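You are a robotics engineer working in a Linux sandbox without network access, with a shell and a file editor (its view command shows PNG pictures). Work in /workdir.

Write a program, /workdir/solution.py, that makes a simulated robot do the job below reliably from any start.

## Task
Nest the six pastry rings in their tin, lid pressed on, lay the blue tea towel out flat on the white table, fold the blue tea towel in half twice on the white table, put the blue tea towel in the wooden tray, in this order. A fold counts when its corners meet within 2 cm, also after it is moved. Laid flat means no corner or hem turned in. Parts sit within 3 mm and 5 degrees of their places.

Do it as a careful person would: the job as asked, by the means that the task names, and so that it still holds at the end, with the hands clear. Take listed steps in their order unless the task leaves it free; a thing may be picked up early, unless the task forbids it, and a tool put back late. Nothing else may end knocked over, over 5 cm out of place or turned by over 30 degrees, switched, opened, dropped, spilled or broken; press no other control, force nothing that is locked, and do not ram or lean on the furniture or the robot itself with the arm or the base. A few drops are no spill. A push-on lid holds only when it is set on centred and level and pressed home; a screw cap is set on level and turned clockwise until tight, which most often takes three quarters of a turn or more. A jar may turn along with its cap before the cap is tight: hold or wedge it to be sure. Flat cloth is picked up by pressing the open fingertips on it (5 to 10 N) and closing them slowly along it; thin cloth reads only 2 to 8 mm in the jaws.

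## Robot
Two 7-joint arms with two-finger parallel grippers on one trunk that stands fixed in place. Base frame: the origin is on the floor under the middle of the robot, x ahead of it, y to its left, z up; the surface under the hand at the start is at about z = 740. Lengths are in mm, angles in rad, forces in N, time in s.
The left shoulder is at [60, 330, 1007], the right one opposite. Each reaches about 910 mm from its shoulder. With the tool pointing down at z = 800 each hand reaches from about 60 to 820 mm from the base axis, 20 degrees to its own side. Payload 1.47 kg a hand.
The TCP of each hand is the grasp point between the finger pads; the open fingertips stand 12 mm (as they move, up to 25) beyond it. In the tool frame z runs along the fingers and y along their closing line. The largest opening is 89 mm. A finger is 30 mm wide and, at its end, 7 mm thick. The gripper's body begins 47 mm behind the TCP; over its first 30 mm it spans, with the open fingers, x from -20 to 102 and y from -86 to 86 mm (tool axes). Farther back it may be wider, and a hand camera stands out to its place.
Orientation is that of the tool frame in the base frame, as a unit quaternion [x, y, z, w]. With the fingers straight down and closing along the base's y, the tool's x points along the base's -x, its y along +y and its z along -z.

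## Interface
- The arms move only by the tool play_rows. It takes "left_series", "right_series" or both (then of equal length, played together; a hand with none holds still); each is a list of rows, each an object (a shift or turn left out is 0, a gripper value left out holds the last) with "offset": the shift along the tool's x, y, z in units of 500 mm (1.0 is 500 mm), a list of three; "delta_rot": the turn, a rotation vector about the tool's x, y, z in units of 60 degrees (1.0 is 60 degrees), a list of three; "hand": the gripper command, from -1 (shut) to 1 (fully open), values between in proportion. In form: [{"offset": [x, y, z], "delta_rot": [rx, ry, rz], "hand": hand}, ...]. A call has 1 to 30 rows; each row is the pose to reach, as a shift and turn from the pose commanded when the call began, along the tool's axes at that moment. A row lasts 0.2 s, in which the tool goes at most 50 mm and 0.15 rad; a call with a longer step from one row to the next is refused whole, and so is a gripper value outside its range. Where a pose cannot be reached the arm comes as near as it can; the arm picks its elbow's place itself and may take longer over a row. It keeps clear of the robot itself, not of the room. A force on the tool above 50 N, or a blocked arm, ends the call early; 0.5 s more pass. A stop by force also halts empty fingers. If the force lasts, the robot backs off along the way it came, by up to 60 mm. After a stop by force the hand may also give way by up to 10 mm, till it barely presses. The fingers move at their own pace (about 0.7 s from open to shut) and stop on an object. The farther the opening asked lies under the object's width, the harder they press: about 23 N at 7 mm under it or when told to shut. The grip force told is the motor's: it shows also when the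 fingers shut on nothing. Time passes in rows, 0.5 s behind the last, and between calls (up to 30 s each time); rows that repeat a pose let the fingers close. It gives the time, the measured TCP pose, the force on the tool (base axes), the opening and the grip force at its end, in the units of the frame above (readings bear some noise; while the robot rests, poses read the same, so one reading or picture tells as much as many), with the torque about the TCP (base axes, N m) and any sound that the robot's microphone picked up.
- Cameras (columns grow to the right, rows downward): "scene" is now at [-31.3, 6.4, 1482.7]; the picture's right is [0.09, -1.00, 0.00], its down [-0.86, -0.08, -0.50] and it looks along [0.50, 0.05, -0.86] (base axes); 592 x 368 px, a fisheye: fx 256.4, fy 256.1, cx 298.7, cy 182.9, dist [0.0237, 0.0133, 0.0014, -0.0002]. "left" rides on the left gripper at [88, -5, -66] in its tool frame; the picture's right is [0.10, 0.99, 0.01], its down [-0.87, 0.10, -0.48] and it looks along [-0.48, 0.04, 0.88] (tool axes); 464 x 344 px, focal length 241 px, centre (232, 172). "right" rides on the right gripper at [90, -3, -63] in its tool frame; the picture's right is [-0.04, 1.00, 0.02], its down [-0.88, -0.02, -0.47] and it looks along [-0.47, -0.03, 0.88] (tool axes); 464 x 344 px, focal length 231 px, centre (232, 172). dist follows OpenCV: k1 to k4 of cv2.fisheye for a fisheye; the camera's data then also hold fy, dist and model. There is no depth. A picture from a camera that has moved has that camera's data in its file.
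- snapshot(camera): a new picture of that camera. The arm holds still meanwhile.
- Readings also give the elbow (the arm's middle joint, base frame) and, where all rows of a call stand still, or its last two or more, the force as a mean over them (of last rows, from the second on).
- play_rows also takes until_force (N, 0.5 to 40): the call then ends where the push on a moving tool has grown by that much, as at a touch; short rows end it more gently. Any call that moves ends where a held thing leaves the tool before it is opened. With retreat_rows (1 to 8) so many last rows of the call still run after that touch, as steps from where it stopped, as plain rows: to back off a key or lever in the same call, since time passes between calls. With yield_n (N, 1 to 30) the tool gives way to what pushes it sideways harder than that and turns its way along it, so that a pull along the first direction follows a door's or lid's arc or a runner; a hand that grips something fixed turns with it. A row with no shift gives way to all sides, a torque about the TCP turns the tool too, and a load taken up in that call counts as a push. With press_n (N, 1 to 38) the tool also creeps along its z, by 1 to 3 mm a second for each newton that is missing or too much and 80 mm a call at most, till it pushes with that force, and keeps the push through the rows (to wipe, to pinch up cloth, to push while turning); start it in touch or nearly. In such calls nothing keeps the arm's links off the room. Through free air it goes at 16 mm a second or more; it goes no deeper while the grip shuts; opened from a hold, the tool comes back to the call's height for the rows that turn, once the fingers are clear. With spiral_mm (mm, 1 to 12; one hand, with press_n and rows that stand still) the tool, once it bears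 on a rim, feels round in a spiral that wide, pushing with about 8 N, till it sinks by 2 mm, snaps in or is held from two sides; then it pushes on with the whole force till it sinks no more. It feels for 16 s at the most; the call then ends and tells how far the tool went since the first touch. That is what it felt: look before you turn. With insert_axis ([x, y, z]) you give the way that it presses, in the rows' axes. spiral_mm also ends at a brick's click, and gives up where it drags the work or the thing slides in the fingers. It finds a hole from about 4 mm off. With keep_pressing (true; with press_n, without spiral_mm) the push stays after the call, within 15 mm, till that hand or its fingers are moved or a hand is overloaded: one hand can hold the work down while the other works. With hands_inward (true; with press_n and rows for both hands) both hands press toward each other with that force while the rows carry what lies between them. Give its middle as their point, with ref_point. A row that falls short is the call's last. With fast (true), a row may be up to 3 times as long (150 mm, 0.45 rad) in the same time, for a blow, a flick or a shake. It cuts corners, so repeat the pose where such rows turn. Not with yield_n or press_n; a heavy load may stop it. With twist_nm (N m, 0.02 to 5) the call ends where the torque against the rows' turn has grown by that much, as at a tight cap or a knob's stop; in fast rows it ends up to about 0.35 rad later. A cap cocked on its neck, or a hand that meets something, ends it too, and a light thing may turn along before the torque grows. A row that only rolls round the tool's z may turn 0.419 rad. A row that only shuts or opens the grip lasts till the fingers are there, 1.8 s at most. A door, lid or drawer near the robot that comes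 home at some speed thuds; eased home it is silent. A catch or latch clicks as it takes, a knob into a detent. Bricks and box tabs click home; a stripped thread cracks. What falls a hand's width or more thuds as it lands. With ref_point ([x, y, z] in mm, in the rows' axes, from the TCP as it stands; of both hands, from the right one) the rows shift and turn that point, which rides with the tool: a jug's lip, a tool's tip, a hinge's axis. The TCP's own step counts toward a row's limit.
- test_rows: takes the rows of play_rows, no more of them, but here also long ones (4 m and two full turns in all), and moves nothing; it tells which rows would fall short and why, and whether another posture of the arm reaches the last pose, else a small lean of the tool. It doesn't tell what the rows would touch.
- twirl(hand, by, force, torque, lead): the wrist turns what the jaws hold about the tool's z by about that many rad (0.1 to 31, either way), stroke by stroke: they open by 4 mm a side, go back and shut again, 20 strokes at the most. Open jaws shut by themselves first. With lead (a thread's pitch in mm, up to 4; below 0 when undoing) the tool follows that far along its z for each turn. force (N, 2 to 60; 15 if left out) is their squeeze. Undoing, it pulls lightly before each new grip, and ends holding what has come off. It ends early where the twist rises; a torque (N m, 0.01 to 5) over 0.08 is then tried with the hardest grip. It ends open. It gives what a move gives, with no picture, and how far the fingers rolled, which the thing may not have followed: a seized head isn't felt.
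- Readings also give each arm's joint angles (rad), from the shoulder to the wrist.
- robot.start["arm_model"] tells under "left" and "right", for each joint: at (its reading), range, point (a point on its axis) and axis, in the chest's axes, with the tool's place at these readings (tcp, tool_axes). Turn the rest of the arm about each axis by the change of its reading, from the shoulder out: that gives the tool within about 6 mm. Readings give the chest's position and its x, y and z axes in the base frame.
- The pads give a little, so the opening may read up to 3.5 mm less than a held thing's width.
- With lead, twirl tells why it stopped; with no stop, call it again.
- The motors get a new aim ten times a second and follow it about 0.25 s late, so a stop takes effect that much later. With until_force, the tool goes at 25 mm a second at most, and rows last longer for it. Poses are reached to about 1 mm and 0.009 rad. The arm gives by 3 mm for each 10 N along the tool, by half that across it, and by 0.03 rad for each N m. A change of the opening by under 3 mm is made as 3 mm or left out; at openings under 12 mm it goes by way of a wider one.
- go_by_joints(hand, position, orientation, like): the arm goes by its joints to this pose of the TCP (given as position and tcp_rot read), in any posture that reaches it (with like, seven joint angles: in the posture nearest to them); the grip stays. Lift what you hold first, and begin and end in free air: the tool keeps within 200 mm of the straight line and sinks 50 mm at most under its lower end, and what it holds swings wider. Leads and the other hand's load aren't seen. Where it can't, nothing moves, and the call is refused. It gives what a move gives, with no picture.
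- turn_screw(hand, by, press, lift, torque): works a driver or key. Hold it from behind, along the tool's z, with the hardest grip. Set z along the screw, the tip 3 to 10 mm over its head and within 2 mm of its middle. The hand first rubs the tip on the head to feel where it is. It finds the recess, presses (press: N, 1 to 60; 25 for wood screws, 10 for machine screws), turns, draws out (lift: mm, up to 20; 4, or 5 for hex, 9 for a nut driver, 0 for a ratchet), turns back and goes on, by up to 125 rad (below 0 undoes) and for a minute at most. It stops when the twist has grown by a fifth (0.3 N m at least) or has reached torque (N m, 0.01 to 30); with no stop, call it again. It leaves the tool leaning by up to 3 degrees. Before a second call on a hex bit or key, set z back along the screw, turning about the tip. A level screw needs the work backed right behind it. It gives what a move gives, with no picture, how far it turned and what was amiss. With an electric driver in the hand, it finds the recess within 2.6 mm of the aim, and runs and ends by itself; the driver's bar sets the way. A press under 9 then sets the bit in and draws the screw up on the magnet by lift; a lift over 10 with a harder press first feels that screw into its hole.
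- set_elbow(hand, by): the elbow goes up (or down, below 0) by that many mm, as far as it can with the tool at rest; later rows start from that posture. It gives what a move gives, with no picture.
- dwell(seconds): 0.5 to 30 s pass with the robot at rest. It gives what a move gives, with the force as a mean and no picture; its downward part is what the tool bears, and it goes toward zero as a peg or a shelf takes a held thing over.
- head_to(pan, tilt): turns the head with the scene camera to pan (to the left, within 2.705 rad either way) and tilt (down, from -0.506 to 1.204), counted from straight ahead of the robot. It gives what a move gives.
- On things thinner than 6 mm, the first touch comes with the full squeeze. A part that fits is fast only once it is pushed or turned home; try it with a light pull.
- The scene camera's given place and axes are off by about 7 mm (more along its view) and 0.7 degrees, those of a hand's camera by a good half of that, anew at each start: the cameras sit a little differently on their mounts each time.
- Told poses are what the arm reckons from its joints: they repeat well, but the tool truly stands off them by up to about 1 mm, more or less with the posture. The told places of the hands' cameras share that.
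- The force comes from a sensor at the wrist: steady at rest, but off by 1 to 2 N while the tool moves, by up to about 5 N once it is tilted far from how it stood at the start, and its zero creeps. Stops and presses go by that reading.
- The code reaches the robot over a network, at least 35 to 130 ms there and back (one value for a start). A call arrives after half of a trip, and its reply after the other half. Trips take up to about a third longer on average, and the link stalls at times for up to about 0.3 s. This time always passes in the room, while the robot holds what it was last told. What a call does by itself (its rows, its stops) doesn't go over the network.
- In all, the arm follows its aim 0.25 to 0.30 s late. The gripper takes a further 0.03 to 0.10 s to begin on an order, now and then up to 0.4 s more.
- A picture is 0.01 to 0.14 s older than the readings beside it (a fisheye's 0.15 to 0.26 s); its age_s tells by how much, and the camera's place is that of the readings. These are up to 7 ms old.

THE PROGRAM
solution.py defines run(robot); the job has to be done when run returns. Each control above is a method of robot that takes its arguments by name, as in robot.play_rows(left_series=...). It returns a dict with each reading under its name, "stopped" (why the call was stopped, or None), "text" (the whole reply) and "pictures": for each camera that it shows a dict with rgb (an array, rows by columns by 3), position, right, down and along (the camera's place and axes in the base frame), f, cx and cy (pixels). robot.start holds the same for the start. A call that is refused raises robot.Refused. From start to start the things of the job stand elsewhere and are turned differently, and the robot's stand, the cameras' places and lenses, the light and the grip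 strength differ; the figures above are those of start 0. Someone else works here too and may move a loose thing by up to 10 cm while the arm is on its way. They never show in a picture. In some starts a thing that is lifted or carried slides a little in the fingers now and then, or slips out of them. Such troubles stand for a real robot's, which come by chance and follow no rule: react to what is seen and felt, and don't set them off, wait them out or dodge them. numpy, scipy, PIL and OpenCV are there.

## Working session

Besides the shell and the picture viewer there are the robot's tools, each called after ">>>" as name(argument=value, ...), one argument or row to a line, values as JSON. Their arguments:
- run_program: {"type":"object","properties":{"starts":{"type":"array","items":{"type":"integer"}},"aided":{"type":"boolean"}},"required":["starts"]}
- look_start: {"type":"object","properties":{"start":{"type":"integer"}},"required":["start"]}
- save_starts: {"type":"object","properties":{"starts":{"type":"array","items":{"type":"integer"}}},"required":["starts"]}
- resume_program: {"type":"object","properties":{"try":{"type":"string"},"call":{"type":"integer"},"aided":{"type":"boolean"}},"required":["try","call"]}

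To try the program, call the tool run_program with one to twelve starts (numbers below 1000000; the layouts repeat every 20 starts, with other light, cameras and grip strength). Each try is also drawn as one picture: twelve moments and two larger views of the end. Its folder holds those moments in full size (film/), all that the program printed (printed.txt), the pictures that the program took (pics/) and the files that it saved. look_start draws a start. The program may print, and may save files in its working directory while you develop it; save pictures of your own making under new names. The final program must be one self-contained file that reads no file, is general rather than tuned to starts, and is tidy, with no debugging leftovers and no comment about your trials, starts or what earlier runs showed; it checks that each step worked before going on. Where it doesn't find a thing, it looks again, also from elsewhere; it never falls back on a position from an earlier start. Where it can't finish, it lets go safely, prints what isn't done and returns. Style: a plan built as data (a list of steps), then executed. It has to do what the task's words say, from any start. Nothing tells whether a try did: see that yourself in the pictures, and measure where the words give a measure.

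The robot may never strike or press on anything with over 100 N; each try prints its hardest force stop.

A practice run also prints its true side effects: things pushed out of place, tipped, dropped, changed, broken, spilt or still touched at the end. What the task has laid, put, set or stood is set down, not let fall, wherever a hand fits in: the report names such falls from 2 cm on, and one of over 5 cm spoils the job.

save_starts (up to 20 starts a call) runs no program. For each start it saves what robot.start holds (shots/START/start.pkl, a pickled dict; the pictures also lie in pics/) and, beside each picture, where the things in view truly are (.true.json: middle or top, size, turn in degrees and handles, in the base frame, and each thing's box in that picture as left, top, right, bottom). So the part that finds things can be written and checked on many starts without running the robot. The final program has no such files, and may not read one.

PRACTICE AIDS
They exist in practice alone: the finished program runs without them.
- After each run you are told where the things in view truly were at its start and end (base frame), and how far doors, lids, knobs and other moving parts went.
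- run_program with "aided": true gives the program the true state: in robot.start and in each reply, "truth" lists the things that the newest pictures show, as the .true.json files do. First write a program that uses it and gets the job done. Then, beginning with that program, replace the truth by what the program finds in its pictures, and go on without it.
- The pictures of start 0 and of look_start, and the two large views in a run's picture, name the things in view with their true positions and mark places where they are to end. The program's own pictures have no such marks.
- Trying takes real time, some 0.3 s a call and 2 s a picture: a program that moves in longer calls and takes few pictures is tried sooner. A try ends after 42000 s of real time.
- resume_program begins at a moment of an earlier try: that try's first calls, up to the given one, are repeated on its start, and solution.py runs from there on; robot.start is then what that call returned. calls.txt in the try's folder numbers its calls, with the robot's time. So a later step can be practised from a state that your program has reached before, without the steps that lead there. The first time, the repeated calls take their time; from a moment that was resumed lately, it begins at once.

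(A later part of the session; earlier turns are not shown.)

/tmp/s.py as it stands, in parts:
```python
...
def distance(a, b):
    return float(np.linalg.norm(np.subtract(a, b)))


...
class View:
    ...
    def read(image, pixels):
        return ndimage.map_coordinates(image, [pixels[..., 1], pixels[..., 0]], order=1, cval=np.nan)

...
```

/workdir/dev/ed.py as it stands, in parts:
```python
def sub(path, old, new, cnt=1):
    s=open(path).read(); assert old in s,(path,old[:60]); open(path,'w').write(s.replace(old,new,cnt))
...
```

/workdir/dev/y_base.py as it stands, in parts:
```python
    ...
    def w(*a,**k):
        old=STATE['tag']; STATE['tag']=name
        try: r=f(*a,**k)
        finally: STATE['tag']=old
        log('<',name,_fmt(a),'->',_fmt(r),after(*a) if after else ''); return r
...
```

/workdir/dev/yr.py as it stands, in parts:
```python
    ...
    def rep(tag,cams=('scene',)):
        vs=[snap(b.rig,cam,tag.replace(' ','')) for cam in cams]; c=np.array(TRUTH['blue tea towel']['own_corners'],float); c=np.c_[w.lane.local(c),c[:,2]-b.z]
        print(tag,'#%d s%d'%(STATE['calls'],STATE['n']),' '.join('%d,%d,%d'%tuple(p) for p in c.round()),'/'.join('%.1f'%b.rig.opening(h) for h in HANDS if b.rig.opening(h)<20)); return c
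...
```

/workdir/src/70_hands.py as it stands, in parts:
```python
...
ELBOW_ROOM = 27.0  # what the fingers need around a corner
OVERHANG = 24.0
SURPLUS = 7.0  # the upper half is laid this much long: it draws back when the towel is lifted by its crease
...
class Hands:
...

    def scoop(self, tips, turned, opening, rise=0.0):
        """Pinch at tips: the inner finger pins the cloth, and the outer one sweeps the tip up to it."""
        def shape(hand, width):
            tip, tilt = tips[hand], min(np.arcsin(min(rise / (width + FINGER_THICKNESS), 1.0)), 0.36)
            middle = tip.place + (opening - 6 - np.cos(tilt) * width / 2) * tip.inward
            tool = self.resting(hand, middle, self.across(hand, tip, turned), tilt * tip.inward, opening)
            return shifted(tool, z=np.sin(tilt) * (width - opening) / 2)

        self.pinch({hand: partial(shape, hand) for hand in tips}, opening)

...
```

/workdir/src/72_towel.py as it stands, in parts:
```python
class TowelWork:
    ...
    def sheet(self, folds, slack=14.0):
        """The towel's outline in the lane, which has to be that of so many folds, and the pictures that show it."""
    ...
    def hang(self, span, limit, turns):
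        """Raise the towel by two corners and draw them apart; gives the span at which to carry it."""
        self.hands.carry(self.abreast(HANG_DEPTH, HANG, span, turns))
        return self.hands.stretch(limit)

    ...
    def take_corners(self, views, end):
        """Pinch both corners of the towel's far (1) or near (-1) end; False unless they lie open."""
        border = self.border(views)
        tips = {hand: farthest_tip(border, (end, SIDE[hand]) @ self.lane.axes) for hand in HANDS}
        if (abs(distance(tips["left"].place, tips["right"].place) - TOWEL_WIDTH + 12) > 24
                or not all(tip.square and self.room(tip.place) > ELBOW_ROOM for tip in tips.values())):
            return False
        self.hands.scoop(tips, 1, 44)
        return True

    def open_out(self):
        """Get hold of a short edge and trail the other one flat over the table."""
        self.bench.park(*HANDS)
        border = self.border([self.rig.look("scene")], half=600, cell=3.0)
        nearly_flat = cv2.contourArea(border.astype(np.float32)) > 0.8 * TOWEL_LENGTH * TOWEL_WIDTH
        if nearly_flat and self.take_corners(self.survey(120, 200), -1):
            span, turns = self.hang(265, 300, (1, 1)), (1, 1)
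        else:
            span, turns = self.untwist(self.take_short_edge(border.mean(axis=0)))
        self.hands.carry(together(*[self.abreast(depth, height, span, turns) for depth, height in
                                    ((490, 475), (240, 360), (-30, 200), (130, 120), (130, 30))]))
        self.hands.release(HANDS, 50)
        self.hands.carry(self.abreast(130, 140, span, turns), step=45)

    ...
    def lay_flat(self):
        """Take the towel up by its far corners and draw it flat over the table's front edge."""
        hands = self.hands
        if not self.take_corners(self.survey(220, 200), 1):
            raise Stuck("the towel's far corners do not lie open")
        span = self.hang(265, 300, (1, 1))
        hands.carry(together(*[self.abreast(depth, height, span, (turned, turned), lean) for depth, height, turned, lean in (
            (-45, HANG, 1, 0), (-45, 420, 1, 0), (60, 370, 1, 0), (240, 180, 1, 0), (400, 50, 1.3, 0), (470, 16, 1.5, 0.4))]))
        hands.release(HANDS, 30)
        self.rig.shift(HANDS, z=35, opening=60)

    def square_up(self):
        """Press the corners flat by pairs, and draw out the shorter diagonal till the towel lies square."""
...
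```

```bash
cd /workdir && cat src/35_arms.py src/40_rig.py src/50_bench.py src/60_tin.py
```

```text
# ---------------------------------------------------------------- what the arms can do

# A hand as balls in tool axes (x, y, z, radius): fingers, body, camera and wrist.
HAND_BALLS = np.array([(0, 0, 10, 24), (0, 0, -20, 34), (0, 42, -70, 36), (0, -42, -70, 36),
                       (0, 0, -115, 52), (0, 0, -170, 50), (0, 0, -240, 62),
                       (95, 0, -76, 32), (62, 0, -115, 22)], float)


def clearance(tool, other):
    """The gap between two hands."""
    first, second = (hand[:3] + HAND_BALLS[:, :3] @ tool_axes(hand).T for hand in (tool, other))
    apart = np.linalg.norm(first[:, None] - second, axis=-1)
    return float((apart - HAND_BALLS[:, 3] - HAND_BALLS[:, 3:]).min())


def arm_slack(hand, tool):
    """How much farther the arm could stretch."""
    fingers = tool_axes(tool)[:, 2]
    wrist = tool[:3] - WRIST_LENGTH * fingers - at(SHOULDER[hand], SHOULDER_Z)
    crank = unit(np.cross(fingers, [-wrist[1], wrist[0], 0]))
    return ARM_LENGTH - float(np.linalg.norm(wrist - WRIST_CRANK * crank))


def tips_at(xy, z, yaw, lean=(0.0, 0.0), opening=0.0):
    """The pose that puts the middle between the fingertips at a place."""
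    tool = pose(xy, z, yaw, lean)
    tool[:3] -= fingertip(opening) * tool_axes(tool)[:, 2]
    return tool


def reaching(hand, xy, z, yaw, lean=(0.0, 0.0)):
    """Like tips_at, with the fingers leaning outward as far as it takes to get there."""
    outward = unit(np.subtract(xy[:2], SHOULDER[hand]))
    tools = [tips_at(xy, z, yaw, lean + extra * outward) for extra in np.arange(0, 1.3, 0.025)]
    return max(tools, key=lambda tool: min(arm_slack(hand, tool), 0.0))


def within_wrist(hand, xy, yaw):
    """The nearest yaw that the wrist can take at this place."""
    middle = bearing(np.subtract(xy[:2], SHOULDER[hand])) + SIDE[hand] * np.pi
    return float(np.clip(yaw, middle - WRIST_RANGE, middle + WRIST_RANGE))


def yaw_choices(hand, xy, yaw, period=np.pi):
    """The yaws that are the same to the jaws and that the wrist can take."""
    yaws = yaw + period * np.arange(-round(12 / period), round(12 / period) + 1)
    return [choice for choice in yaws if within_wrist(hand, xy, choice) == choice]


# ---------------------------------------------------------------- the robot


class Rig:
    """The robot, moved by tool poses in the base frame."""

    def __init__(self, robot):
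        self.robot = robot
        self.now = robot.start
        self.mount = {}
        self.white = {}
        self.aim = {}
        for hand in HANDS:
            outward = bearing(self.position(hand)[:2] - SHOULDER[hand])
            wrist = self.now[f"{hand}_joint angles"][-1] + np.pi
            self.aim[hand] = self.measured(hand, outward + SIDE[hand] * wrist)

    def position(self, hand):
        return np.array(self.now[f"{hand}_position"], float)

    def axes(self, hand):
        return Rotation.from_quat(self.now[f"{hand}_tcp_rot"]).as_matrix()

    def opening(self, hand):
        return float(self.now[f"{hand}_gripper_width"])

    def force(self, hand):
        return np.array(self.now[f"{hand}_contact_force"], float)

    def measured(self, hand, near_yaw=None):
        near_yaw = self.aim[hand][3] if near_yaw is None else near_yaw
        axes = self.axes(hand)
        lean = unit(axes[:2, 2]) * np.arccos(np.clip(-axes[2, 2], -1, 1))
        yaw = bearing(turn([-lean[1], lean[0], 0]) @ -axes[:, 0])
        position = self.position(hand)
        return pose(position, position[2], near_yaw + wrap(yaw - near_yaw), lean)

    def call(self, control, **arguments):
        try:
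            reply = getattr(self.robot, control)(**arguments)
        except self.robot.Refused as refusal:
            raise Stuck(f"the robot refused: {refusal}") from refusal
        if "left_position" in reply:
            self.now = reply
        return reply

    def look(self, camera):
        picture = self.call("snapshot", camera=camera)["pictures"][camera]
        view = View(picture, self.mount.get(camera))
        view.white = self.white.get(camera)
        if camera in self.mount:
            view.hide_gripper(self.position(camera), self.axes(camera), self.opening(camera), 1.5)
        return view

    def rows(self, hand, path, openings=None):
        origin, axes = self.aim[hand][:3], tool_axes(self.aim[hand])
        rows = [{"offset": ((tool[:3] - origin) @ axes / 500).tolist(),
                 "delta_rot": (turn_vector(axes.T @ tool_axes(tool)) * 3 / np.pi).tolist()}
                for tool in path]
        for row, opening in zip(rows, [] if openings is None else openings):
            row["hand"] = float(np.clip(2 * opening / OPEN - 1, -1, 1))
        return rows

    def paths(self, goals, step, hold=0):
        """Rows' poses through each hand's waypoints, at most `step` apart and in time with each other."""
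        corners = np.array([np.vstack([self.aim[hand], goals[hand]]) for hand in goals])
        legs = []
        for start, end in zip(np.moveaxis(corners, 1, 0), np.moveaxis(corners, 1, 0)[1:]):
            way = np.linalg.norm((end - start).reshape(-1, 2, 3), axis=-1) / [step, 0.12]
            legs.extend(np.linspace(start, end, max(int(np.ceil(way.max() - 1e-6)), 1) + 1)[1:])
        return dict(zip(goals, np.moveaxis(np.array(legs + legs[-1:] * hold), 1, 0)))

    def move(self, goals, step=45.0, hold=0, opening=None, **options):
        """Take the hands through their waypoints; True unless they were stopped or fell well short."""
        paths = self.paths(goals, step, hold)
        rest = np.arange(len(next(iter(paths.values()))))
        openings = None if opening is None else np.broadcast_to(opening, len(rest))
        while len(rest):
            part = rest[:30]
            series = {f"{hand}_series": self.rows(hand, path[part], None if opening is None else openings[part])
                      for hand, path in paths.items()}
            reply = self.call("play_rows", **series, **options)
            early = reply["stopped"] or "out of reach" in reply["text"]
            misses = np.max([self.off(hand, path[part]) for hand, path in paths.items()], axis=0)
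            last = misses.argmin() if early else len(part) - 1
            for hand, path in paths.items():
                self.aim[hand] = path[part[last]].copy()
                self.follow(hand, 0.0 if early else 2.5)
            if reply["stopped"] or (early and misses[last] > 12):
                return False
            rest = rest[last + 1:]
        return True

    def off(self, hand, tools):
        """How far the hand is from each of these poses; a turn counts as the way of a point 100 mm out."""
        gaps = tools - self.measured(hand)
        return np.linalg.norm(np.hstack([gaps[:, :3], 100 * wrap(gaps[:, 3:])]), axis=1)

    def follow(self, hand, slack):
        """Rows count from the commanded pose: where the tool is not there, count from the tool."""
        measured = self.measured(hand)
        for part, limit in ((slice(0, 3), slack), (slice(3, 6), 0.02)):
            if distance(measured[part], self.aim[hand][part]) > limit:
                self.aim[hand][part] = measured[part]

    def relax(self, hand):
        """Bring a parked arm back to its easy posture, where it can."""
        if np.abs(np.subtract(self.now[f"{hand}_joint angles"], EASY_POSTURE)).max() > 0.6:
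            with suppress(Stuck):
                self.call("go_by_joints", hand=hand, position=self.now[f"{hand}_position"],
                          orientation=self.now[f"{hand}_tcp_rot"], like=EASY_POSTURE)
                self.follow(hand, 0.0)

    def go(self, hand, *waypoints, **options):
        return self.move({hand: waypoints}, **options)

    def shift(self, hands, xy=(0.0, 0.0), z=0.0, **options):
        return self.move({hand: shifted(self.aim[hand], xy, z) for hand in hands}, **options)

    def grip(self, hands, opening):
        self.shift(hands, opening=opening)


# ---------------------------------------------------------------- getting to know the table

SWEEPS = ((90, 240), (170, 350), (20, 290))  # depths behind the front edge at which the hands look
CLEAR = 115.0  # a TCP this far over the table passes over everything on it


class Bench:
    """The table and where things stand on it."""

    def __init__(self, robot):
        self.rig = Rig(robot)
        self.z = ROUGH_TABLE_Z
        self.grid = Grid((150, -750), (1050, 750), 5.0)
        self.cloth = np.zeros(self.grid.shape, bool)
        self.table = self.tray = self.tin = None
        self.parts = []

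    def travel(self, goals, **options):
        """Go to these poses over the things on the table."""
        ways = {}
        for hand, goal in goals.items():
            ways[hand] = np.array([self.rig.aim[hand], goal, goal])
            ways[hand][:2, 2] = np.maximum(ways[hand][:2, 2], self.z + CLEAR)
        if not self.rig.move(ways, **options):
            raise Stuck("an arm did not get to its place")

    def park(self, *hands):
        goals = {hand: pose((250, 480 * SIDE[hand]), 1080, SIDE[hand] * np.pi / 2) for hand in hands}
        if any(distance(self.rig.aim[hand][:3], goals[hand][:3]) > 20 for hand in hands):
            self.travel(goals, opening=OPEN)
            for hand in hands:
                self.rig.relax(hand)

    def sweep(self, depths):
        """Pictures from both hands as they pass along the table."""
        views = {hand: [] for hand in HANDS}
        for depth, way in zip(depths, (1, -1)):
            for middle in (155, 5, -145)[::way]:
                self.rig.move({hand: reaching(hand, self.table.place((depth, middle + 175 * SIDE[hand])),
                                              self.z + 175, SIDE[hand] * np.pi / 2) for hand in HANDS}, hold=1)
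                for hand in HANDS:
                    views[hand].append(self.rig.look(hand))
        return views

    def calibrate(self):
        """Find how the hand cameras sit, from their own fingers against the table."""
        fits = {hand: [] for hand in HANDS}
        for depth, middle in ((90, 155), (90, 5), (180, 80), (240, -60)):
            self.travel({hand: pose(self.table.place((depth, middle + 175 * SIDE[hand])), self.z + 200,
                                    SIDE[hand] * np.pi / 2) for hand in HANDS}, opening=OPEN)
            for hand in HANDS:
                view = self.rig.look(hand)
                fits[hand].append(fit_mount(view, self.rig.position(hand), self.rig.axes(hand), self.rig.opening(hand)))
                self.rig.mount[hand] = max(fits[hand], key=lambda fit: fit[1])[0]
            if all(max(share for _, share in fits[hand]) > 0.9 for hand in HANDS):
                break

    def note(self, views):
        """Take stock of the parts and of the cloths in a sweep's pictures."""
        parts, votes = [], np.zeros(self.grid.shape)
        for view in views["left"] + views["right"]:
            below = view.position[:2] + 110 * unit(view.axes[2, :2])
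            parts += spot_parts(view, Grid.around(below, 230, 1.0), self.z)
            red, blue = view.tints()
            dyed, seen = view.sample(at(self.grid.xy, self.z + 20), np.maximum(blue, 0) - red)
            votes += np.where(dyed > 0.22, 1.0, -1.0) * seen
        self.parts = [part for part in distinct(parts) if self.table.local(part.centre)[0] > -20]
        self.cloth = ndimage.binary_opening(ndimage.binary_closing(votes > 0, iterations=3), iterations=2)
        self.cloth &= self.table.local(self.grid.xy)[..., 0] > 30

    def off_tray(self, xy):
        return (np.abs(self.tray.local(xy)) - np.divide(TRAY_SIZE, 2)).max(axis=-1)

    def room(self, xy, without=None):
        """How far places lie from the cloths, the tray and the parts."""
        xy = np.asarray(xy)
        gaps = [self.grid.sample(ndimage.distance_transform_edt(~self.cloth) * self.grid.cell, xy), self.off_tray(xy)]
        gaps += [np.linalg.norm(xy - part.centre, axis=-1) - part.radius for part in self.parts if part is not without]
        return np.min(gaps, axis=0)

    def bare_spot(self, near):
        """A free place on the table that both hands reach."""
        xy = self.grid.xy.reshape(-1, 2)
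        stretch = np.max([np.linalg.norm(xy - SHOULDER[hand], axis=1) for hand in HANDS], axis=0)
        room = np.minimum(self.room(xy), self.table.local(xy)[:, 0] - 10)
        effort = 0.05 * np.linalg.norm(xy - near, axis=1) + np.maximum(stretch - EASY_REACH + 20, 0)
        return xy[np.argmax(np.minimum(room, 70) - effort)]

    def touch_table(self):
        rig, spot = self.rig, self.bare_spot(self.table.place((150, 0)))
        self.park("right")
        self.travel({"left": tips_at(spot, self.z + 30, np.pi / 2)}, opening=0)
        for rise, step in ((0, 2.5), (4, 1.0)):
            rig.shift(["left"], z=rise)
            if rig.go("left", tips_at(spot, self.z - 25, np.pi / 2), step=step, until_force=3):
                raise Stuck("the table was not felt")
        felt = rig.position("left")[2] - fingertip(0)
        if abs(felt - self.z) > 18:
            raise Stuck("something lay where the table was to be felt")
        self.z = felt

    def find_tray(self):
        """The tray, roughly from the head and then closely from the right hand."""
        guesses = [Frame(self.table.place((depth, side)), self.table.yaw + yaw) for depth in range(140, 540, 20)
                   for side in range(-800, 200, 20) for yaw in (-0.3, -0.15, 0, 0.15, 0.3)]
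        self.park(*HANDS)
        rough, _ = find_tray(self.rig.look("scene"), self.z, guesses)
        self.travel({"right": reaching("right", rough.place((-20, 20)), self.z + 260, rough.yaw - np.pi / 2)})
        self.note_tray(self.rig.look("right"), rough)

    def note_tray(self, view, expected):
        tray, score = find_tray(view, self.z, [expected])
        if score < 0.45:
            raise Stuck("the tray was not found")
        self.tray = tray

    def explore(self):
        self.rig.call("head_to", pan=0.0, tilt=0.9)
        self.park(*HANDS)
        self.table = find_front_edge([self.rig.look("scene")], self.z)
        self.find_tray()
        self.calibrate()
        views = self.sweep(SWEEPS[0])
        self.rig.white = {hand: np.median([table_white(view) for view in views[hand]], axis=0) for hand in HANDS}
        self.note(views)
        self.touch_table()
        self.table = find_front_edge(views["left"] + views["right"], self.z)
        self.note(views)


# ---------------------------------------------------------------- the rings and the lid

GRIP_DEPTH = 9.0
CARRY = 45.0  # a carried part's lower edge, over the table
AHEAD = 50.0  # the TCP stands this far beyond a part that its camera looks at
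TIN_YAW = np.pi / 2
CENTRED = 1.6


class TinWork:
    """Nests the rings and closes the tin. The left hand does it; the right one hands over far parts."""

    def __init__(self, bench):
        self.bench, self.rig = bench, bench.rig
        self.tin = None
        self.hollow = np.zeros(2)  # the innermost ring's centre, from the tin's

    def grip_yaw(self, hand, part):
        """The yaw at which the fingers, and the camera's view, are freest of the part's neighbours."""
        half = grip_radius(part.radius)
        fingers = [(x, side * (half + y)) for x in (-15, 0, 15) for y in (2, 10, 22) for side in (1, -1)]
        yaws = np.array(yaw_choices(hand, part.centre, self.rig.aim[hand][3], np.pi / 12))
        room = self.bench.room([Frame(part.centre, yaw).place(fingers + [(-half - 30, 0)]) for yaw in yaws], part)
        room = np.minimum(room, 12)
        return yaws[np.argmax(room.min(axis=1) + room.mean(axis=1) - np.abs(yaws - self.rig.aim[hand][3]))]

    def inspect(self, part):
        """Look at a part from close by: the part as it is now, and the hand that stands over it."""
        bench = self.bench
        for _ in range(3):
            near = distance(part.centre, SHOULDER["left"]) < EASY_REACH or part.centre[1] > 0
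            hand = "left" if near or part.radius == TIN_RADIUS else "right"
            yaw = TIN_YAW if part.radius == TIN_RADIUS else self.grip_yaw(hand, part)
            bench.park(OTHER[hand])
            bench.travel({hand: reaching(hand, part.centre + 0.7 * AHEAD * heading(yaw), bench.z + 90, yaw)}, opening=OPEN)
            expected = part
            seen = spot_parts(self.rig.look(hand), Grid.around(expected.centre, 150, 0.7), bench.z)
            part = min(seen, key=lambda other: distance(other.centre, expected.centre), default=None)
            bench.parts = distinct(seen + [old for old in bench.parts if distance(old.centre, expected.centre) > 55])
            if part is None or distance(part.centre, expected.centre) > 40:
                break
            if distance(part.centre, expected.centre) < 8 and part.radius == expected.radius and part in bench.parts:
                return part, hand
        return None, None

    def locate(self, radius):
        """The part with this radius, and the hand over it; the table is searched again if it has gone."""
        bench = self.bench
        for depths in (None, *SWEEPS):
            if depths:
                bench.park(*HANDS)
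                bench.note(bench.sweep(depths))
            tried = []
            for _ in range(4):
                likely = [part for part in bench.parts if abs(part.radius - radius) < 5
                          and (part.radius == LID_RADIUS) == (radius == LID_RADIUS)
                          and all(distance(part.centre, place) > 15 for place in tried)]
                if likely:
                    best = max(likely, key=lambda part: part.score - 0.15 * abs(part.radius - radius))
                    tried.append(best.centre)
                    part, hand = self.inspect(best)
                    if part and part.radius == radius:
                        return part, hand
        raise Stuck("a part was not found")

    def holding(self, hand, radius):
        return -4.5 < self.rig.opening(hand) - 2 * grip_radius(radius) < 2.5

    def grip_pose(self, radius, xy, lift, yaw):
        """The pose that holds a part with its lower edge this far over the table."""
        top = KNOB_TOP if radius == LID_RADIUS else RING_HEIGHT
        return tips_at(xy, self.bench.z + lift + top - GRIP_DEPTH, yaw, opening=2 * grip_radius(radius))

    def pick(self, hand, part):
        rig, width = self.rig, 2 * grip_radius(part.radius)
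        grip = self.grip_pose(part.radius, part.centre, 0, rig.aim[hand][3])
        rig.go(hand, shifted(grip, z=60), shifted(grip, z=GRIP_DEPTH + 16), step=25, opening=width + 13)
        if not rig.go(hand, grip, step=5, until_force=6):
            raise Stuck("the fingers met something beside a part")
        rig.grip([hand], width - 8)
        if not self.holding(hand, part.radius):
            rig.grip([hand], width + 13)
        rig.go(hand, shifted(grip, z=CARRY), step=20)
        if not self.holding(hand, part.radius):
            raise Stuck("a part was not in the grip")

    def carry(self, hand, part, xy, yaw):
        """Carry a part low over the table, round the cloths and away from the edge."""
        bench, start, goal = self.bench, self.rig.aim[hand], self.grip_pose(part.radius, xy, CARRY, yaw)
        bends = Grid.around((start + goal) / 2, 180, 30).xy.reshape(-1, 2)
        ways = np.concatenate([np.linspace(start[:2], bends, 15), np.linspace(bends, goal[:2], 15)])
        gaps = bench.grid.sample(ndimage.distance_transform_edt(~bench.cloth) * bench.grid.cell, ways)
        crowded = np.maximum(part.radius + 25 - np.minimum(gaps, bench.table.local(ways)[..., 0]), 0).sum(axis=0)
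        bend = (start + goal) / 2
        bend[:2] = bends[np.argmin(crowded + np.linalg.norm(np.diff(ways, axis=0), axis=-1).sum(axis=0))]
        arrived = self.rig.go(hand, bend, goal, step=30, hold=1)
        part.centre = self.rig.position(hand)[:2]
        if not (arrived and self.holding(hand, part.radius)):
            raise Stuck("a part did not arrive in the grip")

    def set_down(self, hand, part):
        rig, spot = self.rig, self.bench.bare_spot(part.centre)
        self.carry(hand, part, spot, SIDE[hand] * np.pi / 2)
        rig.shift([hand], z=-CARRY - 1, step=4, until_force=3)
        rig.grip([hand], 2 * grip_radius(part.radius) + 13)
        rig.shift([hand], z=60)

    def fetch(self, radius):
        """Bring a part over the tin in the left hand."""
        self.tin = self.tin or self.locate(TIN_RADIUS)[0]
        part, hand = self.locate(radius)
        self.pick(hand, part)
        if hand == "right":
            self.set_down(hand, part)
            return self.fetch(radius)
        self.carry(hand, part, self.tin.centre + AHEAD * heading(TIN_YAW), TIN_YAW)
        centre, score = trace_tin(self.rig.look(hand), self.tin.centre, self.bench.z, 4.0)
        if score < 0.33:
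            self.set_down(hand, part)
            raise Stuck("the tin was no longer in its place")
        self.tin.centre = centre
        return part

    def lower_into_tin(self, part, entry, seat, lift, slack):
        """Let a part in at one place and down to another; if it jams, put it back on the table."""
        rig = self.rig
        over, inside, down = (self.grip_pose(part.radius, xy, height, TIN_YAW) for xy, height in
                              ((entry, TIN_HEIGHT + 5), (entry, max(lift, RING_HEIGHT - 2)), (seat, lift)))
        rig.go("left", shifted(over, z=3), step=25)
        rig.follow("left", 0.0)
        rig.go("left", over, inside, down, step=3, until_force=4)
        if not self.holding("left", part.radius):
            raise Stuck("a part left the grip over the tin")
        if rig.position("left")[2] > down[2] + slack:
            rig.go("left", shifted(over, z=3), step=20)
            self.set_down("left", part)
            raise Stuck("a part did not go into its place")
        self.bench.parts.remove(part)

    def look_at_tin(self):
        place = self.tin.centre + AHEAD * heading(TIN_YAW)
        self.rig.go("left", shifted(self.rig.aim["left"], z=20), pose(place, self.bench.z + 95, TIN_YAW), step=30, hold=1)
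        return self.rig.look("left")

    def measure_nested(self, radius):
        """Whether this ring is the innermost one on the tin's floor; notes where it stands."""
        view = self.look_at_tin()
        self.tin.centre, _ = trace_tin(view, self.tin.centre, self.bench.z, 5.0)
        traces = {size: trace_nested(view, self.tin.centre, size, self.bench.z + TIN_FLOOR)
                  for size in RING_RADII if 0 <= size - radius < 5}
        centre, score = traces[radius]
        nested = score >= max(0.17, *(other for _, other in traces.values()))
        if nested:
            self.hollow = centre - self.tin.centre
        return nested

    def centre_ring(self, radius, overshoot):
        """Dip a corner of the shut fingers into the innermost ring and push it to the middle."""
        tilt, depth, ahead = 0.75, 3.0, heading(TIN_YAW)
        section = Frame(np.zeros(2), TIN_YAW).place(rectangle((2 * depth, 2 * FINGER_THICKNESS)))
        push = -unit(self.hollow)
        reach = overshoot + min(np.sqrt((corner @ push) ** 2 + (radius - WALL) ** 2 - corner @ corner) - corner @ push
                                for corner in section)

        def corner_at(offset, z):
            middle = self.tin.centre + offset + FINGER_WIDTH / 2 * np.cos(tilt) * -ahead
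            top = self.bench.z + TIN_FLOOR + RING_HEIGHT
            return tips_at(middle, top + z + FINGER_WIDTH / 2 * np.sin(tilt), TIN_YAW, -tilt * ahead)

        self.rig.go("left", corner_at(self.hollow, 25), corner_at(self.hollow, 8), opening=0)
        self.rig.follow("left", 0.0)
        self.rig.go("left", corner_at(self.hollow, -depth), corner_at(reach * push, -depth), step=2, until_force=4)
        self.rig.go("left", corner_at((reach - 1) * push, 25), step=15)

    def nest(self, radius):
        if self.tin is None:
            self.tin, _ = self.locate(TIN_RADIUS)
            nested = self.measure_nested(radius)
        else:
            nested = False
        if not nested:
            ring = self.fetch(radius)
            entry = self.tin.centre + self.hollow
            seat = entry - self.hollow * min(1.0, 1.0 / (np.linalg.norm(self.hollow) + 1e-9))
            fits = np.hypot(radius + 6 + FINGER_THICKNESS, FINGER_WIDTH / 2) < TIN_RADIUS - WALL
            tips = 1.0 + (TIN_FLOOR + RING_HEIGHT if fits else TIN_HEIGHT)
            self.lower_into_tin(ring, entry, seat, tips + GRIP_DEPTH - RING_HEIGHT, 8.0)
            self.rig.grip(["left"], 2 * radius + 5)
        for overshoot in (0.6, 1.1, 1.6, 1.0):
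            if not self.measure_nested(radius):
                raise Stuck("the ring does not stand in the tin")
            if np.linalg.norm(self.hollow) < CENTRED:
                return
            self.centre_ring(radius, overshoot)
        raise Stuck("the ring stays off centre")

    def close(self):
        rig, lid = self.rig, self.fetch(LID_RADIUS)
        self.lower_into_tin(lid, self.tin.centre, self.tin.centre, LID_SEAT, 4.0)
        for force in (14, 22, 30, 38, 38):
            rig.shift(["left"], hold=7, press_n=force)
            if "snap" in rig.now["text"]:
                break
        else:
            rig.shift(["left"], z=20, step=10)
            self.bench.parts.append(lid)
            self.set_down("left", lid)
            raise Stuck("the lid did not snap on")
        self.bench.tin = self.tin
        rig.grip(["left"], 45)
        rig.shift(["left"], z=60)

    def let_go(self):
        """Set down what a hand still holds, and forget where the tin stood."""
        self.tin = None
        for hand in HANDS:
            if self.rig.now[f"{hand}_grasp_force"] > 5 and self.rig.opening(hand) > 10:
                self.rig.shift([hand], z=40)
                self.set_down(hand, Part(self.rig.position(hand)[:2], self.rig.opening(hand) / 2, 0.0))


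def grip_radius(radius):
    return KNOB_RADIUS if radius == LID_RADIUS else radius
```

```bash
cd /workdir && cat dev/mk.sh dev/mkx.sh dev/y_base.py dev/lim.py dev/y6.py dev/z19.py dev/lg.py dev/ed.py
```

```text
#!/bin/bash
# usage: mk.sh experiment.py  -> solution.py = src + helpers + experiment
cd /workdir; cat src/*.py dev/x_base.py "$@" > solution.py; python3 -m py_compile solution.py
#!/bin/bash
# mkx.sh "rundirs" experiment.py... : solution that loads the matching state and calls exp(b,w)
cd /workdir
S=$(for d in $1; do grep -h '^STATE' $d/log.txt | tail -1 | cut -d' ' -f3-; done | paste -sd,)
cat > dev/yr.py <<F
def run(robot):
    begin(robot); b=Bench(robot); w=TowelWork(b); snap(b.rig,'scene','first'); t=TRUTH['linen tray']['top']
    load_state(b,min([$S],key=lambda s:distance(s['tray'][0],t[:2]))); save_state(b)
    global rep
    def rep(tag,cams=('scene',)):
        vs=[snap(b.rig,cam,tag.replace(' ','')) for cam in cams]; c=np.array(TRUTH['blue tea towel']['own_corners'],float); c=np.c_[w.lane.local(c),c[:,2]-b.z]
        print(tag,'#%d s%d'%(STATE['calls'],STATE['n']),' '.join('%d,%d,%d'%tuple(p) for p in c.round()),'/'.join('%.1f'%b.rig.opening(h) for h in HANDS if b.rig.opening(h)<20)); return c
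    try: exp(b,w)
    except Stuck as e: log('STUCK',e); print('STUCK',e); rep('stuck')
F
shift
bash dev/mk.sh dev/y_base.py "$@" dev/yr.py
import inspect as _insp, traceback
def _fmt(x):
    if isinstance(x,Part): return 'Part(%s r%.0f %.2f)'%(r1(x.centre),x.radius,x.score)
    if isinstance(x,Tip): return 'Tip(%s to%.0f a%.2f)'%(r1(x.place),np.degrees(bearing(x.inward)),x.angle)
    if isinstance(x,Sheet): return 'Sheet(%s sides%s flaw%.1f)'%(x.corners.astype(int).tolist(),np.linalg.norm(x.corners-np.roll(x.corners,-1,0),axis=1).astype(int).tolist(),x.flaw)
    if isinstance(x,Frame): return 'Frame(%s %.1f)'%(r1(x.origin),np.degrees(x.yaw))
    if isinstance(x,np.ndarray): return str(r1(x)) if x.size<13 else 'array%s'%(x.shape,)
    if isinstance(x,(float,np.floating)): return '%.2f'%x
    if isinstance(x,(tuple,list)): return '('+', '.join(map(_fmt,x[:12]))+')'
    if isinstance(x,dict): return '{'+', '.join(k+':'+_fmt(v) for k,v in x.items())+'}'
    if isinstance(x,(View,Grid)) or hasattr(x,'rig'): return '.'
    return str(x)[:300]
def traced(f,name,after=None):
    def w(*a,**k):
        old=STATE['tag']; STATE['tag']=name
        try: r=f(*a,**k)
        finally: STATE['tag']=old
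        log('<',name,_fmt(a),'->',_fmt(r),after(*a) if after else ''); return r
    return w
def trace(cls,*names,after=None):
    for n in names:
        if cls is None: globals()[n]=traced(globals()[n],n,after)
        else: setattr(cls,n,traced(getattr(cls,n),n,after))
def tintruth(*a):
    if 'ring tin' not in TRUTH: return ''
    c=np.array(TRUTH['ring tin']['centre'])
    return 'TRUE tin %s '%c[:2]+' '.join('%s%s/%s'%(k[:7],(np.array(t['centre'])-c).astype(int),t.get('tilt')) for k,t in TRUTH.items() if ('pastry' in k or 'lid' in k) and distance(t['centre'][:2],c[:2])<45)
trace(Bench,'touch_table','find_tray','note','calibrate',after=lambda b,*a:_fmt((b.z,b.table,b.tray,b.parts)))
trace(TinWork,'inspect','pick','set_down','centre_ring','lower_into_tin')
trace(TinWork,'measure_nested','fetch',after=lambda t,*a:_fmt((t.tin,t.hollow))+tintruth())
trace(None,'trace_nested')
def _tw(*a):
    t=TRUTH.get('blue tea towel'); return 'TOWEL %s open %s'%(np.array(t['own_corners']).astype(int).tolist(),t['lies_open']) if t else ''
trace(TowelWork,*[n for n in vars(TowelWork) if n.startswith(('take_','open_','lay_','fold','put_','check','hang','square','sheet','slide','lying','untw'))],after=_tw)
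trace(None,'fit_sheet',after=_tw)
trace(Hands,'stretch','gather','scoop','clasp','press',after=lambda h,*a:_fmt([h.rig.opening(k) for k in HANDS]))
def save_state(b):
    log('STATE',STATE['calls'],repr(dict(z=float(b.z),table=(b.table.origin.tolist(),float(b.table.yaw)),tray=(b.tray.origin.tolist(),float(b.tray.yaw)),tin=b.tin.centre.tolist(),mount={h:m.tolist() for h,m in b.rig.mount.items()},white={h:m.tolist() for h,m in b.rig.white.items()})))
def load_state(b,s):
    b.z=s['z']; b.table=Frame(np.array(s['table'][0]),s['table'][1]); b.tray=Frame(np.array(s['tray'][0]),s['tray'][1]); b.tin=Part(np.array(s['tin']),TIN_RADIUS,1); b.rig.mount={h:np.array(m) for h,m in s['mount'].items()}; b.rig.white={h:np.array(m) for h,m in s['white'].items()}
LIMIT_MIN=25
# full plan with logging and a wall-clock limit
T0=time.time(); LIMIT=LIMIT_MIN*60
_succ=succeeds; _mk=make_plan; B=[]
class TimeUp(Exception): pass
def make_plan(b): B.append(b); return _mk(b)
def succeeds(step,action):
    b=B[0]
    if action is step.work:
        if time.time()-T0>LIMIT and 'flat' in step.name: raise TimeUp
        if 'flat' in step.name and len(B)==1: B.append(0); save_state(b)
        log('STEP',step.name,'call',STATE['calls'],'min %.0f'%((time.time()-T0)/60))
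    try:
        if action: action()
    except Stuck as e:
        log('STUCK',e); print(step.name+':',str(e)[-70:]); return False
    return True
def _after(name,cams):
    f=getattr(TowelWork,name)
    def w(self,*a):
        r=f(self,*a)
        for c in cams: snap(self.rig,c,'after_'+name)
        towel(name); return r
    setattr(TowelWork,name,w)
_after('hang',('scene',)); _after('lay_flat',HANDS)
_run=run
def run(robot):
    try: _run(robot)
    except TimeUp: print('time up')
def exp(b,w):
    rig,hands,lane=b.rig,w.hands,w.lane
    def state():
        c=np.array(TRUTH['blue tea towel']['own_corners'],float)
        return 'L %d z%d R %d z%d'%(574-distance(c[3,:2],c[1,:2])-22,c[3,2]-b.z,574-distance(c[2,:2],c[0,:2]),c[2,2]-b.z)
    def tips():
        bd=w.border(w.survey(100,170)); return {h:farthest_tip(bd,(-1,SIDE[h])@lane.axes) for h in HANDS}
    T=tips(); print('start',state())
    for s,op in ((24,44),(16,44),(16,36),(24,36),(0,44),(0,52),(0,44)):
        hands.scoop({h:Tip(t.place+s*t.inward,t.inward,t.angle) for h,t in T.items()},1,op); o='%.1f/%.1f'%tuple(rig.opening(h) for h in HANDS)
        rig.shift(HANDS,z=40); rig.shift(HANDS,z=-48); hands.release(HANDS,30); rig.shift(HANDS,z=35,opening=60)
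        T=tips(); a=state()
        hands.press(T,pull=4); T=tips(); print((s,op),o,'released',a,'pressed',state())
import sys,re,ast,numpy as np
# compact log in lane coordinates
exec(open('/workdir/dev/common.py').read())
def lane_of(d):
    S=[l for l in open(d+'/log.txt') if l.startswith('STATE')]
    if not S: return None,None
    s=ast.literal_eval(S[0].split(' ',2)[2]); tab=Frame(np.array(s['table'][0]),s['table'][1]); tray=Frame(np.array(s['tray'][0]),s['tray'][1])
    left=tab.local(s['tin'])[1]-37; right=tab.local(tray.place(rectangle(TRAY_SIZE)))[:,1].max()
    return Frame(tab.place((0,max((left+right)/2,left-220))),tab.yaw),s['z']
def loc(lane,z,c): c=np.array(c,float); return ' '.join('%d,%d,%d'%(*np.round(lane.local(p)),round(p[2]-z)) for p in c)
if __name__=='__main__':
  for d in sys.argv[1:]:
    lane,z=lane_of(d); print('==',d); on=False; call=''; sn=''
    if lane is None: continue
    for l in open(d+'/log.txt'):
        on|=l.startswith('STATE')
        m=re.match(r'  #(\d+)( snap (\d+))?',l)
        if m:
            call=m[1]; sn=m[3] or sn
            if on and re.search('left the tool|force on the tool|blocked',l): print('   ',re.sub(r'\s+',' ',l)[:200])
        if on and 'out of reach' in l: print('   #'+call,l.split(' ')[0],l[l.find('(row'):][:80].strip())
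        if not on or not re.match('<|STUCK|STEP|TOWEL',l) or re.match('< (take_tip|take_any|open_out|lay_fl|lay_down|fold|sheet|put|check|hang |take_dia|take_short|find_tray|slide)|TOWEL hang',l): continue
        l=l.strip().replace('(., ','').replace(' -> None','').replace(', ',',').replace('< ','').replace(' {}','')
        if l.startswith(('hanging','take_low','take_next','open_tips','untw')): l=l.split('TOWEL')[0]
        l=re.sub(r'Tip\((\[.*?\])',lambda m:'(%d,%d'%tuple(lane.local(eval(m[1]))),l)
        l=re.sub(r'Frame\((\[.*?\]) (.*?)\)',lambda m:'F(%.0f,%.0f %.1f)'%(*lane.local(eval(m[1])),float(m[2])-np.degrees(lane.yaw)),l)
        l=re.sub(r'\(array.*?Sheet\((\[\[.*?\]\])',lambda m:' '.join('%.0f,%.0f'%tuple(p) for p in lane.local(np.array(eval(m[1]))+0.5*np.sign(eval(m[1])))),l)
        l=re.sub(r'TOWEL([^\[]*)(\[\[.*?\]\])',lambda m:'T'+m[1]+loc(lane,z,eval(m[2])),l)
        l=re.sub(r',\{(left|right):[-0-9.]+(,right:[-0-9.]+)?\}','',l).replace('.00','').replace('left','L').replace('right','R')
        if l.startswith('gather'): l='gather '+l.split()[-1]
        print('s'+sn,l[:190])
def sub(path, old, new, cnt=1):
    s=open(path).read(); assert old in s,(path,old[:60]); open(path,'w').write(s.replace(old,new,cnt))
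def between(path,a,b,new):
    s=open(path).read(); i=s.index(a); j=s.index(b,i) if b else len(s); open(path,'w').write(s[:i]+new+s[j:])
H='src/70_hands.py'; T='src/72_towel.py'; C='src/34_cloth.py'; B='src/50_bench.py'; P='src/90_plan.py'; R='src/40_rig.py'; TIN='src/60_tin.py'
```

```bash
cd /workdir && cat dev/x_base.py | head -60 && python3 - <<'E'
exec(open('dev/ed.py').read())
sub(H,'''    def scoop(self, tips, turned, opening, rise=0.0):
        """Pinch at tips: the inner finger pins the cloth, and the outer one sweeps the tip up to it."""''','''    def scoop(self, tips, turned, opening, rise=0.0, inset=-6.0):
        """Pinch at tips: the inner finger pins the cloth, and the outer one, set this far inside the tip, sweeps up to it."""''')
sub(H,"(opening - 6 - np.cos(tilt) * width / 2)","(inset + opening - np.cos(tilt) * width / 2)")
sub(T,"self.hands.scoop(tips, 1, 44)","self.hands.scoop(tips, 1, 44, inset=INSET)")
sub(T,"self.hang(265, 300, (1, 1)), (1, 1)","self.hang(237, 275, (1, 1)), (1, 1)")
sub(T,"span = self.hang(265, 300, (1, 1))","span = self.hang(237, 275, (1, 1))")
sub(T,"(400, 50, 1.3, 0), (470, 16, 1.5, 0.4)","(390, 50, 1.3, 0), (456, 16, 1.5, 0.4)")
sub(H,"OVERHANG = 24.0","INSET = 14.0\nOVERHANG = 24.0")
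E
cat > dev/z20.py <<'E'
def exp(b,w):
    global INSET
    rig,hands,lane=b.rig,w.hands,w.lane
    for INSET in (14,14,10,18):
        w.lay_flat(); c=rep('laid %d'%INSET,('scene',))
        s,_=w.sheet(0,40); print(' flaw %.1f'%s.flaw, 'diags',distance(c[0,:2],c[2,:2]).__round__(),distance(c[1,:2],c[3,:2]).__round__())
        w.square_up(); c=rep('squared'); print(' diags',distance(c[0,:2],c[2,:2]).__round__(),distance(c[1,:2],c[3,:2]).__round__())
E
bash dev/mkx.sh runs/065_start45 dev/z20.py
```

```text
# ---- experiment helpers (never in the final program)
import time, pickle
LOG=open('log.txt','w')
def log(*a): print(*a,file=LOG,flush=True)
def r1(a): return np.round(np.asarray(a,float),1).tolist()
TRUTH={}
_call=Rig.call
STATE=dict(n=0,calls=0,tag='')
def call(self,control,**kw):
    t=time.time(); r=_call(self,control,**kw); STATE['calls']+=1
    for th in (r.get('truth') or []): TRUTH[th['name']]=th
    if control=='snapshot':
        STATE['n']+=1
        pickle.dump(dict(pic=r['pictures'][kw['camera']],truth=r.get('truth'),mount=self.mount.get(kw['camera']),white=self.white.get(kw['camera']),now={k:v for k,v in self.now.items() if k not in('pictures','truth')}),open('snap_%03d_%s_%s.pkl'%(STATE['n'],kw['camera'],STATE['tag']),'wb'))
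        log('  #%d snap %d %s'%(STATE['calls'],STATE['n'],kw['camera']))
    elif 'left_position' in r:
        hs=[h for h in HANDS if h+'_series' in kw or kw.get('hand')==h]
        log('  #%d'%STATE['calls'],control[:4],len(kw.get(hs[0]+'_series',[])) if hs else '',{k:v for k,v in kw.items() if 'series' not in k and k not in('like','orientation')} or '','t=%.0f real %.1f'%(r['time'],time.time()-t),(r['stopped'] or '')[-110:-40],'REACH '+r['text'][max(0,r['text'].find('out of reach')-40):][:230] if 'out of reach' in r['text'] else '','HEARD '+r['text'].split('heard')[1][:20] if 'heard' in r['text'] else '',*[(h[0],r1(r[h+'_position']),r[h+'_contact_force'],r[h+'_gripper_width']) for h in hs])
    return r
Rig.call=call
def snap(g,cam,tag=''):
    STATE['tag']=tag; v=g.look(cam); STATE['tag']=''; return v
def towel(tag=''):
    t=TRUTH['blue tea towel']; c=np.array(t['own_corners'])
    log('TOWEL',tag,c.astype(int).tolist(),'open',t['lies_open'],'top',t['top_z'],'sides',[int(distance(c[i],c[(i+1)%4])) for i in range(4)],{k:v for k,v in t.items() if k not in('name','centre','corners','own_corners','lies_open','top_z','box')})
    return c
def begin(robot):
    for th in (robot.start.get('truth') or []): TRUTH[th['name']]=th
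    return Rig(robot)
_paths=Rig.paths
def paths(self,goals,step,hold=0):
    P=_paths(self,goals,step,hold); n=len(next(iter(P.values())))
    Q={h:P.get(h,[self.aim[h]]*n) for h in HANDS}
    c=min(clearance(a,b) for a,b in zip(Q['left'],Q['right'])); sl=min(arm_slack(h,t) for h in P for t in P[h])
    if c<25 or sl<-6: log('  ! clearance %.0f slack %.0f'%(c,sl))
    return P
Rig.paths=paths
```

>>> resume_program(
  try="065_start45",
  call=260,
  aided=true,
)

```text
start 45: the program ran to its end; ended at 466 s after 8 calls; force stops 0; side effects: blue towel is still touched; picture: runs/071_start45/film.png
truly, at the start (base frame, mm): smallest pastry ring middle [494.0, -46.0, 745.0], turned -124.0 degrees; very small pastry ring middle [404.0, -17.0, 745.0], turned 89.0 degrees; small pastry ring middle [413.0, -287.0, 745.0], turned -68.0 degrees; medium pastry ring middle [441.0, -185.0, 745.0], turned -72.0 degrees; large pastry ring middle [603.0, 31.0, 745.0], turned 87.0 degrees; largest pastry ring middle [478.0, -303.0, 745.0], turned -103.0 degrees; tin lid middle [455.0, 276.0, 744.0], turned -19.0 degrees; blue tea towel middle [604.0, -164.0, 755.0], its own corners [[694.0, -71.0, 731.0], [698.0, -166.0, 731.0], [481.0, -225.0, 731.0], [682.0, -138.0, 763.0]], 18% lying open; white table top [734.0, 210.0, 730.0], turned -94.0 degrees; linen tray top [579.0, -485.0, 736.0], turned -92.0 degrees; wooden tray middle [579.0, -485.0, 745.0], turned -92.0 degrees; ring tin middle [637.0, 119.0, 749.0], turned -105.0 degrees; green t-shirt middle [639.0, 398.0, 759.0], its own corners (two of the hem, then the upper outer ends) [[686.0, 336.0, 732.0], [601.0, 380.0, 731.0], [707.0, 452.0, 731.0], [687.0, 411.0, 767.0]], the middle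 of its top edge [678.0, 420.0, 759.0], 22% lying open
truly, at the end (base frame, mm): tin lid middle [641.0, 121.0, 774.0], turned -20.0 degrees; blue tea towel middle [636.0, -157.0, 732.0], its own corners [[876.0, 1.0, 737.0], [843.0, -297.0, 731.0], [397.0, -312.0, 741.0], [409.0, 8.0, 731.0]], 97% lying open; white table top [734.0, 210.0, 730.0], turned -94.0 degrees; ring tin middle [641.0, 121.0, 749.0], turned -106.0 degrees; wooden tray middle [579.0, -485.0, 745.0], turned -92.0 degrees
STUCK the towel is not in the grip
stuck #8 s4 502,157,6 493,-143,0 49,-193,10 36,127,0 0.0/0.7
```

```bash
cd /workdir && cut -c1-300 runs/071_start45/log.txt | tail -12; ls runs/071_start45; cat dev/pm.py; python3 dev/pm.py view/a.png 1.3 2 runs/071_start45/snap_00[234]*
```

```text
  #1 snap 1 scene
STATE 1 {'z': 730.5413601349978, 'table': ([372.0, 0.0], -0.07853981633974483), 'tray': ([576.2277809936046, -488.62541100185456], -0.05490313946973066), 'tin': [639.105930104271, 120.16520412328724], 'mount': {'left': [-0.18213699823918558, 1.527718593630553, 8.765614456329539, -0.00256003749345136
  #2 play 10  t=456 real 1.8    ('l', [592.6, 1.6, 953.5], [0.1, 0.1, -0.5], 88.8) ('r', [571.3, -265.1, 952.1], [0.2, 0.2, -0.1], 88.8)
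  #3 snap 2 left
  #4 snap 3 right
  #5 play 15  t=461 real 3.8    ('l', [829.4, -13.9, 766.1], [0.1, -0.5, -1.1], 43.9) ('r', [819.9, -289.5, 761.6], [0.1, 0.0, -0.4], 44.4)
  #6 play 14 {'press_n': 7} t=464 real 10.2    ('l', [827.6, -33.7, 759.7], [-1.3, 0.9, 6.3], 0.0) ('r', [812.9, -273.0, 758.0], [1.5, -1.2, 6.4], 0.7)
  #7 play 2  t=465 real 3.9    ('l', [812.2, -30.3, 780.7], [0.1, -0.3, -0.2], 0.0) ('r', [806.4, -269.6, 776.2], [0.3, 0.4, 0.3], 0.7)
STUCK the towel is not in the grip
  #8 snap 4 scene
calls.txt
film
film.png
log.txt
pics
printed.txt
snap_001_scene_first.pkl
snap_002_left_lay_flat.pkl
snap_003_right_lay_flat.pkl
snap_004_scene_stuck.pkl
solution.py
import sys, cv2, numpy as np, pickle
# usage: pm.py out scale cols pkl-files...
out,sc,cols=sys.argv[1],float(sys.argv[2]),int(sys.argv[3])
ims=[]
for f in sys.argv[4:]:
    im=pickle.load(open(f,'rb'))['pic']['rgb'][:,:,::-1]; im=cv2.resize(im,None,fx=sc,fy=sc,interpolation=cv2.INTER_CUBIC if sc>1 else cv2.INTER_AREA)
    cv2.putText(im,f.split('/')[-1][5:-4],(4,14),0,0.45,(0,255,255),1); ims.append(im)
H=max(i.shape[0] for i in ims);W=max(i.shape[1] for i in ims)
ims=[cv2.copyMakeBorder(i,0,H-i.shape[0],0,W-i.shape[1],0) for i in ims]
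while len(ims)%cols: ims.append(np.zeros_like(ims[0]))
cv2.imwrite(out,np.vstack([np.hstack(ims[j:j+cols]) for j in range(0,len(ims),cols)]))
```

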